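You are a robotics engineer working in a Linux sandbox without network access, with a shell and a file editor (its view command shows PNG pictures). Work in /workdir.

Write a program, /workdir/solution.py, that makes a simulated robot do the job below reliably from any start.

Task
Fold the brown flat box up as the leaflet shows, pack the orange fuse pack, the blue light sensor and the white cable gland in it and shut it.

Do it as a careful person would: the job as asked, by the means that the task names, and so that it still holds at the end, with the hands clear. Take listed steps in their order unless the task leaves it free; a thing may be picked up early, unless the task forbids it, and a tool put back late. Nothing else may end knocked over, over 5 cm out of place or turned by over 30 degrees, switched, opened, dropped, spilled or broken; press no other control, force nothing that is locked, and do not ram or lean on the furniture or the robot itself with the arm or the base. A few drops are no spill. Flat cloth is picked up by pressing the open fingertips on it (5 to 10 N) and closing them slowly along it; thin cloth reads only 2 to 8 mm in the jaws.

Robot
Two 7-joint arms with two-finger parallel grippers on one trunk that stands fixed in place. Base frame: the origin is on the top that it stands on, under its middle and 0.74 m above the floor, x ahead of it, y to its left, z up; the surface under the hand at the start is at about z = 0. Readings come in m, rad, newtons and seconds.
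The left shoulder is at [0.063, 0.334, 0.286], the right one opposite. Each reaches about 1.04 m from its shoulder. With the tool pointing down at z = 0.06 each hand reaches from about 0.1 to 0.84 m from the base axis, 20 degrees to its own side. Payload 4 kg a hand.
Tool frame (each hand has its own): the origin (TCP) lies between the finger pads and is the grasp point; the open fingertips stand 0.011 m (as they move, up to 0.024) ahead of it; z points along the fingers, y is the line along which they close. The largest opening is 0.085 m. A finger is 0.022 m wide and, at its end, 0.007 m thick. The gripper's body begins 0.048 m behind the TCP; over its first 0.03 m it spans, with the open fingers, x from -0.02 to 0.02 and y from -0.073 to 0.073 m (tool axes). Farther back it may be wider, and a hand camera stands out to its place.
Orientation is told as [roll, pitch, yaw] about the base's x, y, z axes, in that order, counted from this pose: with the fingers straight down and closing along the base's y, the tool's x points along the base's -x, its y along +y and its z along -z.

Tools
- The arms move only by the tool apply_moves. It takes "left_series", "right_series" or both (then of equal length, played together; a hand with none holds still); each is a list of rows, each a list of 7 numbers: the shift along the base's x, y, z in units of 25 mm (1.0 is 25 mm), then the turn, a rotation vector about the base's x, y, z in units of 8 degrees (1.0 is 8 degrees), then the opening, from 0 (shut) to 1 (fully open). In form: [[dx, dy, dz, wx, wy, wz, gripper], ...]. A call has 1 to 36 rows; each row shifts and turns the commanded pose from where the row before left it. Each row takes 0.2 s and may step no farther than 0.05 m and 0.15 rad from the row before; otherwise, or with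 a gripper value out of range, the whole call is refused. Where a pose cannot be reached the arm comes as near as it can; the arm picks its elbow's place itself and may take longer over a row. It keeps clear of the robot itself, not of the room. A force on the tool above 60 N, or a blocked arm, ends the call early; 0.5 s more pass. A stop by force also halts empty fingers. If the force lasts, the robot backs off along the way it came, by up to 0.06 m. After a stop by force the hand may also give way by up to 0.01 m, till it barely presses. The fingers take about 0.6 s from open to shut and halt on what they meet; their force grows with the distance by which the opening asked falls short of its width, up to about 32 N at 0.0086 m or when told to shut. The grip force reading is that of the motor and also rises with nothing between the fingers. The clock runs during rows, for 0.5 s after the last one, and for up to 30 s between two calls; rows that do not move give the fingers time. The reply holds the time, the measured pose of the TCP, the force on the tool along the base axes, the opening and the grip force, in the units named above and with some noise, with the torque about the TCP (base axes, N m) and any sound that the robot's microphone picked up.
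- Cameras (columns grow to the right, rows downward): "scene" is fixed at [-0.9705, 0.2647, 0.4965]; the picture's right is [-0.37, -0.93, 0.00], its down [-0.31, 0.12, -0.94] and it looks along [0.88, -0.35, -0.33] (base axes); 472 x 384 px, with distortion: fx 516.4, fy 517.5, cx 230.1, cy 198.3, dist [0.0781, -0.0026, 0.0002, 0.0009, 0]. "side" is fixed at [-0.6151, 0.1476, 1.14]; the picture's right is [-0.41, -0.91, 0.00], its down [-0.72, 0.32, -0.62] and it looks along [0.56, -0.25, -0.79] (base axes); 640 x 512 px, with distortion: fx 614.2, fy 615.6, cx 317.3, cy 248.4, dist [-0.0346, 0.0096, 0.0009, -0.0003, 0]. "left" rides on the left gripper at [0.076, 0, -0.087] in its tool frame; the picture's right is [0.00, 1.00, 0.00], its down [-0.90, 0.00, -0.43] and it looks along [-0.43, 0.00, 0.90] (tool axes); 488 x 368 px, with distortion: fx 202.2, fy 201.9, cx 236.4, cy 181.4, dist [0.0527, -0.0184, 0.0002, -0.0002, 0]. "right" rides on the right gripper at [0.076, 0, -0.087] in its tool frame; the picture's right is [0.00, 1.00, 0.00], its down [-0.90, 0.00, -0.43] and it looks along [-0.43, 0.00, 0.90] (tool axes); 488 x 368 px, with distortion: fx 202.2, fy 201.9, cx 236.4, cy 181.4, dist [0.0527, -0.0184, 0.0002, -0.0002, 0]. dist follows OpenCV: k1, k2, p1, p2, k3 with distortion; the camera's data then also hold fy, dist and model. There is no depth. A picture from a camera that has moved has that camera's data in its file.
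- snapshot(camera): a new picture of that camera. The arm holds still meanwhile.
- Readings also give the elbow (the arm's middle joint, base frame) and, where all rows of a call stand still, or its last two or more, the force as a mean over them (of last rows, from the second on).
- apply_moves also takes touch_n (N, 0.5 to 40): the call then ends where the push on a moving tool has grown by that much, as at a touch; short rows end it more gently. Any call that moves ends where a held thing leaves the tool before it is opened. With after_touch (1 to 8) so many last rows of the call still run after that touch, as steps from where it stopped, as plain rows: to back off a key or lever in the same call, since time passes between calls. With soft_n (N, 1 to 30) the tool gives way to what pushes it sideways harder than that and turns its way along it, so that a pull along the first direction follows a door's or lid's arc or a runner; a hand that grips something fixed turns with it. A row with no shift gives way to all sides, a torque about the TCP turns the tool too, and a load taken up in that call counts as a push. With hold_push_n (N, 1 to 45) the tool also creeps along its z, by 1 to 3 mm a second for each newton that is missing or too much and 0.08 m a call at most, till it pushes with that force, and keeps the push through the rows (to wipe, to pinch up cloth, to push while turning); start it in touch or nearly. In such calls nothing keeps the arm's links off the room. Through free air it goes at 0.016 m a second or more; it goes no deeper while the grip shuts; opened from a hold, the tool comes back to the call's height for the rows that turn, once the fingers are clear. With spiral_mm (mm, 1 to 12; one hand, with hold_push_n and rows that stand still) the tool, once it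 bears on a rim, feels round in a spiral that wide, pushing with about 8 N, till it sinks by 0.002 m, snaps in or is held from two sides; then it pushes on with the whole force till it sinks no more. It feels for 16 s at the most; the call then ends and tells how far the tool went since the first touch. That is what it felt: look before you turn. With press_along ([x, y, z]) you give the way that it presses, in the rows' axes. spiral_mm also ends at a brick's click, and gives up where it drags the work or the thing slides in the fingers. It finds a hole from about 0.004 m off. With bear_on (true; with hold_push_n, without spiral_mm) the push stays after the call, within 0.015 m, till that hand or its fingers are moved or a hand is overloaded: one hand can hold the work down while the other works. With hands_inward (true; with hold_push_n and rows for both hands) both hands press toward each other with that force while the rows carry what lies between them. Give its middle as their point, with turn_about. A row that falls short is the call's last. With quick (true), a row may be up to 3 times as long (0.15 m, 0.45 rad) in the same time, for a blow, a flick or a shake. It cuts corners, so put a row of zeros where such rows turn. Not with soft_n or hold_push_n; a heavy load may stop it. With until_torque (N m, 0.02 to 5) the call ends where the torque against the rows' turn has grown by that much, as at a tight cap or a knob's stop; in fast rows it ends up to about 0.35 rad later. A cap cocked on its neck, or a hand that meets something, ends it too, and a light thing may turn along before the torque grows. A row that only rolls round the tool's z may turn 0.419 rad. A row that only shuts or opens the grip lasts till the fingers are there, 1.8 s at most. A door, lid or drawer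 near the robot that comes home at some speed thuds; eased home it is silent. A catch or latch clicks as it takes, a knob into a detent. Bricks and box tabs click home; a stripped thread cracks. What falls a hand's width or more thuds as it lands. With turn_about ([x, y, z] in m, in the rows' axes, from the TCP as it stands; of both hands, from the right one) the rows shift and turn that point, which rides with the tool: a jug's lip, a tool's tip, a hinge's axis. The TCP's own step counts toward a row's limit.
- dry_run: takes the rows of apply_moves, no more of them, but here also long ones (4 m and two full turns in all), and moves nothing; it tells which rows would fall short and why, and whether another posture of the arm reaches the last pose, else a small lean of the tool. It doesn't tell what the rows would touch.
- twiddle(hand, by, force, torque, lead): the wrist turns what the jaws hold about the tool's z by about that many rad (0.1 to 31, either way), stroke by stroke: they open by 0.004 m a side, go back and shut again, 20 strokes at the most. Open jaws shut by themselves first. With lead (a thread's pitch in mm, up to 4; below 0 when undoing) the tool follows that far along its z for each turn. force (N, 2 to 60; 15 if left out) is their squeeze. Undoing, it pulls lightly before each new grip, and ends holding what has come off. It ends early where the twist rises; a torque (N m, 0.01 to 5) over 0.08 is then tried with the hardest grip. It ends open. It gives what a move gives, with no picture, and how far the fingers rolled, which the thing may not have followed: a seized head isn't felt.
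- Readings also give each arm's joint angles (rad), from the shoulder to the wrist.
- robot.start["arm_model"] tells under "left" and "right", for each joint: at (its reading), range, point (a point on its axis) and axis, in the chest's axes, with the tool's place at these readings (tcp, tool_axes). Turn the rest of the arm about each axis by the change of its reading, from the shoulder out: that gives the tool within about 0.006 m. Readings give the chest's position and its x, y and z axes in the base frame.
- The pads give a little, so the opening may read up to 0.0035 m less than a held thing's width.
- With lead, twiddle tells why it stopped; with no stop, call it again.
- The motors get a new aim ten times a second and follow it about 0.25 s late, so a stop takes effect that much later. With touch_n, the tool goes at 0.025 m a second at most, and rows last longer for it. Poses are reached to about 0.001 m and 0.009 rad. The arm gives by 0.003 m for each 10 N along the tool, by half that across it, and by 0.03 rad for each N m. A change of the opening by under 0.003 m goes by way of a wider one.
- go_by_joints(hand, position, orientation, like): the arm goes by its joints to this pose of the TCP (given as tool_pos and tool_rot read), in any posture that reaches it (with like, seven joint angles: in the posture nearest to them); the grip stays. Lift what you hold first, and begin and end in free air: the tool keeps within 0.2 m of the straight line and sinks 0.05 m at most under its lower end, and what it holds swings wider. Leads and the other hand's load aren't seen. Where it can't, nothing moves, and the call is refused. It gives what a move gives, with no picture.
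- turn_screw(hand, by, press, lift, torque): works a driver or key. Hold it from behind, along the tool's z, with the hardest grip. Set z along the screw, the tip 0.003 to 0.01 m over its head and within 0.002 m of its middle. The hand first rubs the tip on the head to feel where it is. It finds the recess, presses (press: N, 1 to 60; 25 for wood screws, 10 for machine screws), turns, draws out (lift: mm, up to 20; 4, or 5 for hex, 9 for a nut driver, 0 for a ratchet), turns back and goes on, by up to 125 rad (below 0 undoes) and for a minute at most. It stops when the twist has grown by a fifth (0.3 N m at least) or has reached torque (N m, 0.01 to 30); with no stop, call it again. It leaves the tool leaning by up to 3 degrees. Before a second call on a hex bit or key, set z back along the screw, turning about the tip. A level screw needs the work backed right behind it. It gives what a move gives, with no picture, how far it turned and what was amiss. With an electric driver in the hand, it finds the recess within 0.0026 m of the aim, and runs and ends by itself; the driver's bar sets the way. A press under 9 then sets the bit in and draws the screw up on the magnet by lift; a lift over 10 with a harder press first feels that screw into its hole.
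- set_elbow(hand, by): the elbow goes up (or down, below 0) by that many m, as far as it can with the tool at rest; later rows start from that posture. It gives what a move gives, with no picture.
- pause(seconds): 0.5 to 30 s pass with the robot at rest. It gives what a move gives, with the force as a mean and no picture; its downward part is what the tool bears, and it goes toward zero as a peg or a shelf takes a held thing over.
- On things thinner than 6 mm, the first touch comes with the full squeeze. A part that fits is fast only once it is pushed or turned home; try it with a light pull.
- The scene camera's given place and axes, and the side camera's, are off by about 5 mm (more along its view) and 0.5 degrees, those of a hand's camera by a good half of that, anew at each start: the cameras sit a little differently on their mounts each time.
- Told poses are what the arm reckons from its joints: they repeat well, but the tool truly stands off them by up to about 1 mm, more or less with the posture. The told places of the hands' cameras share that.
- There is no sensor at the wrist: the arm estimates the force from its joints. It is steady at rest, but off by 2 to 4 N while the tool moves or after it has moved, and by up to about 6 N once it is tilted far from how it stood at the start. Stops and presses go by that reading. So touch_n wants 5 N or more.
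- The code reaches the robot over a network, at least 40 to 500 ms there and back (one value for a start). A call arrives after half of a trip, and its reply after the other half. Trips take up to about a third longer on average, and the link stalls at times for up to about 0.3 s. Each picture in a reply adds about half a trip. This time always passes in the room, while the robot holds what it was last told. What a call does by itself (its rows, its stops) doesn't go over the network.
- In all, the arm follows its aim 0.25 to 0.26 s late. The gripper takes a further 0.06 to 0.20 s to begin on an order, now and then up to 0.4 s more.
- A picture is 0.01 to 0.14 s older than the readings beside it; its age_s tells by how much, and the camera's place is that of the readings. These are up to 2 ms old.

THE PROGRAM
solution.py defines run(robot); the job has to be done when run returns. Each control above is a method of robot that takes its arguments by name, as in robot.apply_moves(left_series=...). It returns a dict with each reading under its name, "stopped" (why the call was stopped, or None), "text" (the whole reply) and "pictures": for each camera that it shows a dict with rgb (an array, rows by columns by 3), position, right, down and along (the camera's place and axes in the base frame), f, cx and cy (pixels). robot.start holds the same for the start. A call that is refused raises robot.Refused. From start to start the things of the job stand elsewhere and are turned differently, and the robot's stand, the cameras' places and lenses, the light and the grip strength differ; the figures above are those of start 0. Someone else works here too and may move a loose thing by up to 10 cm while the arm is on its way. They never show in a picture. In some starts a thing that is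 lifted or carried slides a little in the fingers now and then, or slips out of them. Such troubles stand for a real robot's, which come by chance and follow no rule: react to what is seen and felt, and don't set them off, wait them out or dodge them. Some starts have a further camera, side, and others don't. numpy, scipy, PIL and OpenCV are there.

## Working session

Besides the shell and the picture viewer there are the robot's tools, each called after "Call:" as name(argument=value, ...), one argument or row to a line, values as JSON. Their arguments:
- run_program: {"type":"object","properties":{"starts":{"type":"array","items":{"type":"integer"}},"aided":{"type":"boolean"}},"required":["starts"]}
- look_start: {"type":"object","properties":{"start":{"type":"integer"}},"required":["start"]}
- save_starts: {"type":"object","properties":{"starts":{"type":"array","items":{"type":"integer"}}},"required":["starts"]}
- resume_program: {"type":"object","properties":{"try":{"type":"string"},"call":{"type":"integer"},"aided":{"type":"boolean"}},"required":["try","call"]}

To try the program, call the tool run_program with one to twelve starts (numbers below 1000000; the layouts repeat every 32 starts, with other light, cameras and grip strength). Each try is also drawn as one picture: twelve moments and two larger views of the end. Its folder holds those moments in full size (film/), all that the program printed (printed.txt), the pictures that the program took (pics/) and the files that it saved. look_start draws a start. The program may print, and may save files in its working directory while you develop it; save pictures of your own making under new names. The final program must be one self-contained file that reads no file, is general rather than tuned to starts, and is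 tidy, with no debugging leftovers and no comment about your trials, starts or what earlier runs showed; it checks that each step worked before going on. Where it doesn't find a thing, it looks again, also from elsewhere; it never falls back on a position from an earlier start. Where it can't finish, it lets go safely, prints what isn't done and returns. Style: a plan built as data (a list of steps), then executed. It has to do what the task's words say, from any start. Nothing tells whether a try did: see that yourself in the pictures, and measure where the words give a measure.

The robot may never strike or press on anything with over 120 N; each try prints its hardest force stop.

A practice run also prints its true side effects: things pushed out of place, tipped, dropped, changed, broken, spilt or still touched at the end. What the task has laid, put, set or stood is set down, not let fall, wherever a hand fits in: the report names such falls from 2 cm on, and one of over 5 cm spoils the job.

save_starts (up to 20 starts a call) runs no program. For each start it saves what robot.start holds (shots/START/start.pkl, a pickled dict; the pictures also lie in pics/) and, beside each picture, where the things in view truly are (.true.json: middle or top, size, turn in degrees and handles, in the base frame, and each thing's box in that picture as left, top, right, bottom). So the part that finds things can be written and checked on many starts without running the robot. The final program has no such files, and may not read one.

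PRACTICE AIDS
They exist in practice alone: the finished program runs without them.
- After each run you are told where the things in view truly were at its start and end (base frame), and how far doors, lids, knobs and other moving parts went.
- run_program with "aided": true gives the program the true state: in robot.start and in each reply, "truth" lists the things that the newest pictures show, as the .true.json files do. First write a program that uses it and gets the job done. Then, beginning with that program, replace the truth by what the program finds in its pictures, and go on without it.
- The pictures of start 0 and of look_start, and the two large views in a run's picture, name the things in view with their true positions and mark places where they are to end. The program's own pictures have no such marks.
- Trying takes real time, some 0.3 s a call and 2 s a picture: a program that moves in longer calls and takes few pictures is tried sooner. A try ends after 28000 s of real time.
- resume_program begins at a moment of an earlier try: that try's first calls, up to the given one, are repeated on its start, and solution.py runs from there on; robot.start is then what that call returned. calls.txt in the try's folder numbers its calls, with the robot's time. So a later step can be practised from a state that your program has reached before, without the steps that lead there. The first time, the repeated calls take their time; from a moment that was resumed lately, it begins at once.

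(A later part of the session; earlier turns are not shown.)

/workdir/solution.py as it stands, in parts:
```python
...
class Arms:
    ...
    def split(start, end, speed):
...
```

```bash
cd /workdir && cp main_082.py solution.py; d=$(ls -d runs/* | tail -1); echo $d; cat $d/log.txt | sed 's/  */ /g' | cut -c1-250 | head -70
```

```text
runs/083_start232
 #1 t0 snaps left ls=77 lfe=90 lbe=83 rs=87 rfe=87 rbe=89 X=157 Y=-42 yaw=168
 #2 t0 snaps right
place [157. -42. 168.] {'front wall': 0.1, 'wall top': 1.3, 'inner wall': 1.3, 'back wall': 0.0, 'lid': -0.0, 'left side': 76.7, 'left front ear': 89.7, 'left back ear': 83.4, 'right side': 87.1, 'right front ear': 86.6, 'right back ear': 89.3}
berth [2.3]
left [ 12. 27.8 123. ] [[-0.6, -0.74, 0.3], [-0.66, 0.67, 0.34], [-0.45, 0.0, -0.89]]
right [ 0.5 -106.6 143.1] [[-0.88, 0.17, -0.45], [0.38, 0.8, -0.46], [0.28, -0.57, -0.77]]
 bring ease 0.73 box [141. 81. 168.] [('l', 9, 0.11, 'z', [-0.23, -0.39, -0.89], 'x', [0.4, 0.8, -0.5]), ('r', 4, 0.22, 'z', [0.34, 0.54, -0.77], 'x', [0.9, -0.2, 0.3])]
 #3 t707 go_by l[ 12.8 40.7 122.9] w0 F[-1. -1. 1.]
 #4 t708 go_by r[ 0.2 -93.1 143.7] w85 F[-0. -1. 2.]
 #5 t708 snaps left
 #6 t708 snaps right
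 fit True n112 sh0.55 d0.8 moved [ 3.8 1. -0.5] err [ 3.8 1. -0.5]
 #7 t710 apply l[ 9.4 39.1 123.1] w0 F[-0. 0. 0.] r[ -4.9 -94.7 143.6] w85 F[-1. -2. 2.]
 #8 t711 apply l[ 9.1 38.9 77.7] w0 F[-2. 0. 3.]
 #9 t714 apply l[ 9.3 39.7 21.3] w0 F[-1. -1. 3.]
 #10 t716 apply l[ 9.2 39.3 7.2] w0 F[-0. -2. 7.]
 #11 t717 apply l[ 9.3 39.3 6.8] w0 F[-0. -5. 23.]
 #12 t717 apply l[ 9.3 39.3 6.7] w0 F[ 0. -3. 29.]
 #13 t722 apply (lF[ 0. -3. 29.]) r[ -4.6 -94.9 51.4] w85 F[-2. -1. 3.]
 #14 t725 apply (lF[ 1. -2. 29.]) r[ -4.2 -56.9 79.9] w85 F[-1. -2. 2.]
 #15 t726 apply (lF[ 0. -2. 28.]) r[ -4.2 -69.4 65.5] w42 F[-1. -1. 2.]
 #16 t727 apply (lF[ 0. -2. 28.]) r[ -4.1 -65.4 58. ] w42 F[-0. -0. 2.]
 #17 t728 apply (lF[ 0. -3. 28.]) r[ -4.1 -63.3 49.7] w42 F[-2. -1. 0.]
 #18 t729 apply (lF[ 0. -3. 28.]) r[ -4. -62.9 40.3] w42 F[-2. -0. 1.]
 #19 t730 apply (lF[ 0. -2. 28.]) r[ -4.3 -62.1 32.3] w42 F[-2. 1. 1.]
 #20 t731 apply (lF[ 0. -3. 28.]) r[ -4.1 -64.7 22.1] w35 F[-2. 0. -0.]
 #21 t732 apply (lF[ 0. -3. 28.]) r[ -4.5 -70.2 12.8] w35 F[-1. 0. -1.]
 #22 t733 apply (lF[ 0. -3. 28.]) r[ -4.2 -79.4 11.9] w18 F[-2. 1. -1.]
 #23 t734 apply (lF[ 0. -3. 28.]) r[ -3.7 -85.5 13. ] w0 F[-2. 0. -1.]
 #24 t735 apply (lF[ 0. -3. 28.]) r[ -3.7 -84.2 12.8] w0 F[-2. -1. -1.]
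 #25 t736 apply (lF[ 0. -3. 28.]) r[ -4.1 -81.1 12.8] w0 F[-0. 0. 0.]
 #26 t736 apply (lF[ 0. -2. 28.]) r[ -4.2 -79.6 15.2] w0 F[-1. -0. -0.]
 #27 t738 apply (lF[ 0. -2. 28.]) r[ -4.1 -79.6 15. ] w8 F[-1. -0. -0.]
 #28 t740 apply (lF[ 0. -2. 28.]) r[ -3.7 -80.4 5.4] w8 F[ 1. 2. 19.]
 #29 t742 pause (lF[ 0. -2. 28.]) (rF[-0. 2. 18.])
 #30 t743 apply (lF[ 0. -2. 28.]) r[ -4. -79. 9.8] w29 F[-1. -0. 0.]
 #31 t744 apply (lF[-0. -2. 28.]) r[ -4.6 -79.8 75.7] w29 F[-1. -0. 0.]
 #32 t746 apply (lF[-0. -2. 28.]) r[ -4. -79.4 75. ] w0 F[-1. -0. 0.]
 #33 t747 apply (lF[-0. -2. 28.]) r[ -4.2 -79.2 53. ] w0 F[-1. -0. 1.]
 #34 t748 apply (lF[-0. -2. 28.]) r[ -4.4 -80. 42.5] w0 F[-1. 0. -0.]
 #35 t750 apply (lF[-0. -2. 28.]) r[ -4.6 -79.7 30.6] w0 F[-1. 0. 1.]
 #36 t751 apply (lF[-0. -2. 28.]) r[ -4.7 -78.5 19.6] w0 F[-0. 0. 2.]
 #37 t752 apply (lF[-0. -2. 28.]) r[ -4.7 -78.9 9.5] w0 F[0. 1. 1.]
 #38 t753 apply (lF[ 0. -2. 28.]) r[ -4.8 -79.1 5.7] w0 F[-3. 4. 18.]
 #39 t754 apply (lF[-0. -2. 28.]) r[ -4.7 -79.1 5.5] w0 F[-1. 5. 31.]
 #40 t755 apply (lF[-0. -2. 28.]) r[ -4.8 -79. 5.5] w0 F[-0. 1. 30.]
 #41 t757 pause (lF[-0. -2. 28.]) (rF[-0. 1. 30.])
 #42 t759 apply (lF[-0. -2. 28.]) r[ -4.1 -79.4 118.6] w0 F[-1. 0. -0.]
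 #43 t760 apply l[ 9.3 39.1 11.5] w0 F[-1. -1. 1.]
 #44 t762 apply l[ 9.2 39.5 122.4] w0 F[-0. -1. 1.]
{'front wall': 0.0, 'wall top': 1.2, 'inner wall': 1.2, 'back wall': 0.1, 'lid': -0.1, 'left side': 76.8, 'left front ear': 89.6, 'left back ear': 83.4, 'right side': 87.1, 'right front ear': 86.5, 'right back ear': 89.3}
```

```bash
cd /workdir && cmp solution.py main_082.py && cmp solution.py runs/082_start264/solution.py && echo "solution.py is the tested file"; python3 - <<'E'
import glob,cv2,numpy as np
rows=[]
for s in (229,264):
    fs=sorted(f for f in glob.glob(f'runs/082_start{s}/pics/*.png') if f.endswith(('left.png','right.png')))[-8:]
    ims=[]
    for f in fs:
        im=cv2.resize(cv2.imread(f),(390,294)); cv2.putText(im,f'{s} '+f.split('/')[-1][:-4],(4,16),0,0.55,(0,255,255),1); ims.append(im)
    rows+=[np.hstack(ims[:4]),np.hstack(ims[4:])]
cv2.imwrite('pics/s.png',np.vstack(rows))
E
tail -4 runs/082_start229/printed.txt; echo; tail -5 runs/082_start264/printed.txt; echo; python3 unused.py; grep -nE "open\(|import |pickle|truth|TODO|debug" solution.py; wc -l solution.py
```

```text
solution.py is the tested file
done: pack the orange fuse pack
done: pack the blue light sensor
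done: pack the white cable gland
done: shut the lid

done: fold the back wall up
done: pack the orange fuse pack
done: pack the blue light sensor
done: pack the white cable gland
done: shut the lid

unused def run
7:import itertools
8:import re
9:from contextlib import suppress
10:from functools import cache, partial
11:from typing import Callable, NamedTuple
13:import cv2
14:import numpy as np
15:from scipy.spatial import cKDTree
16:from scipy.spatial.distance import cdist
17:from scipy.spatial.transform import Rotation
2339 solution.py
```

View /workdir/pics/s.png

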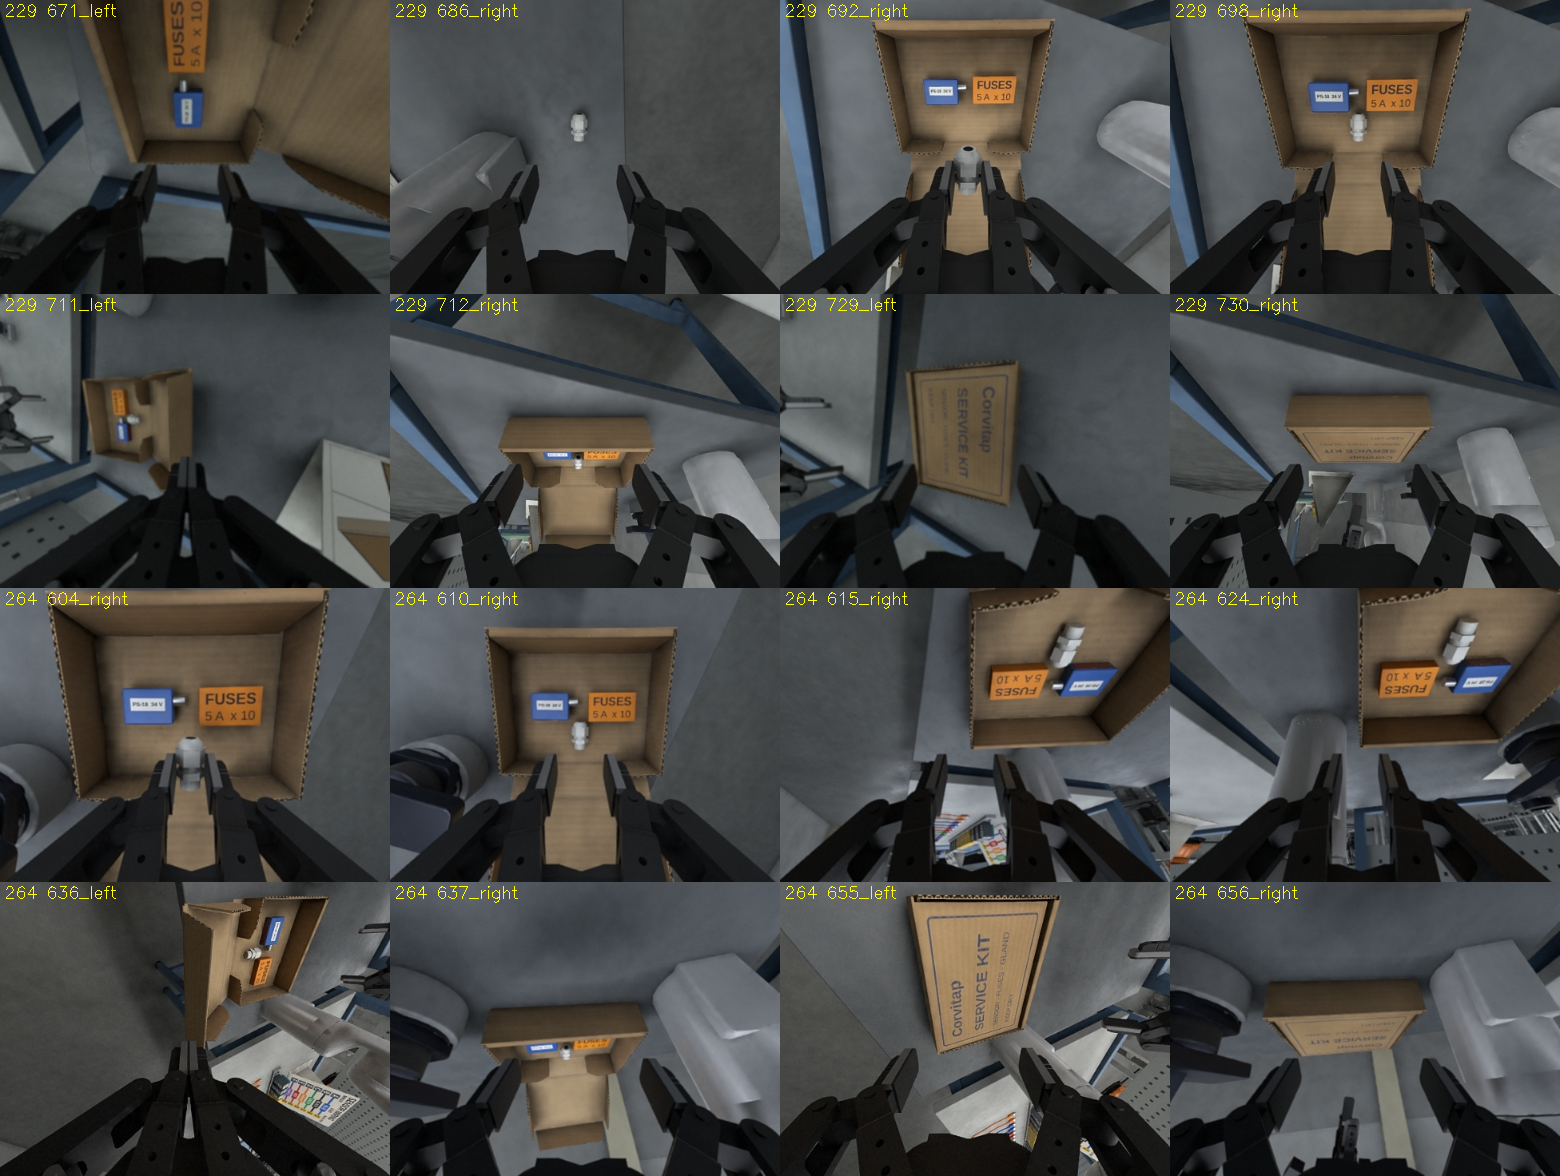

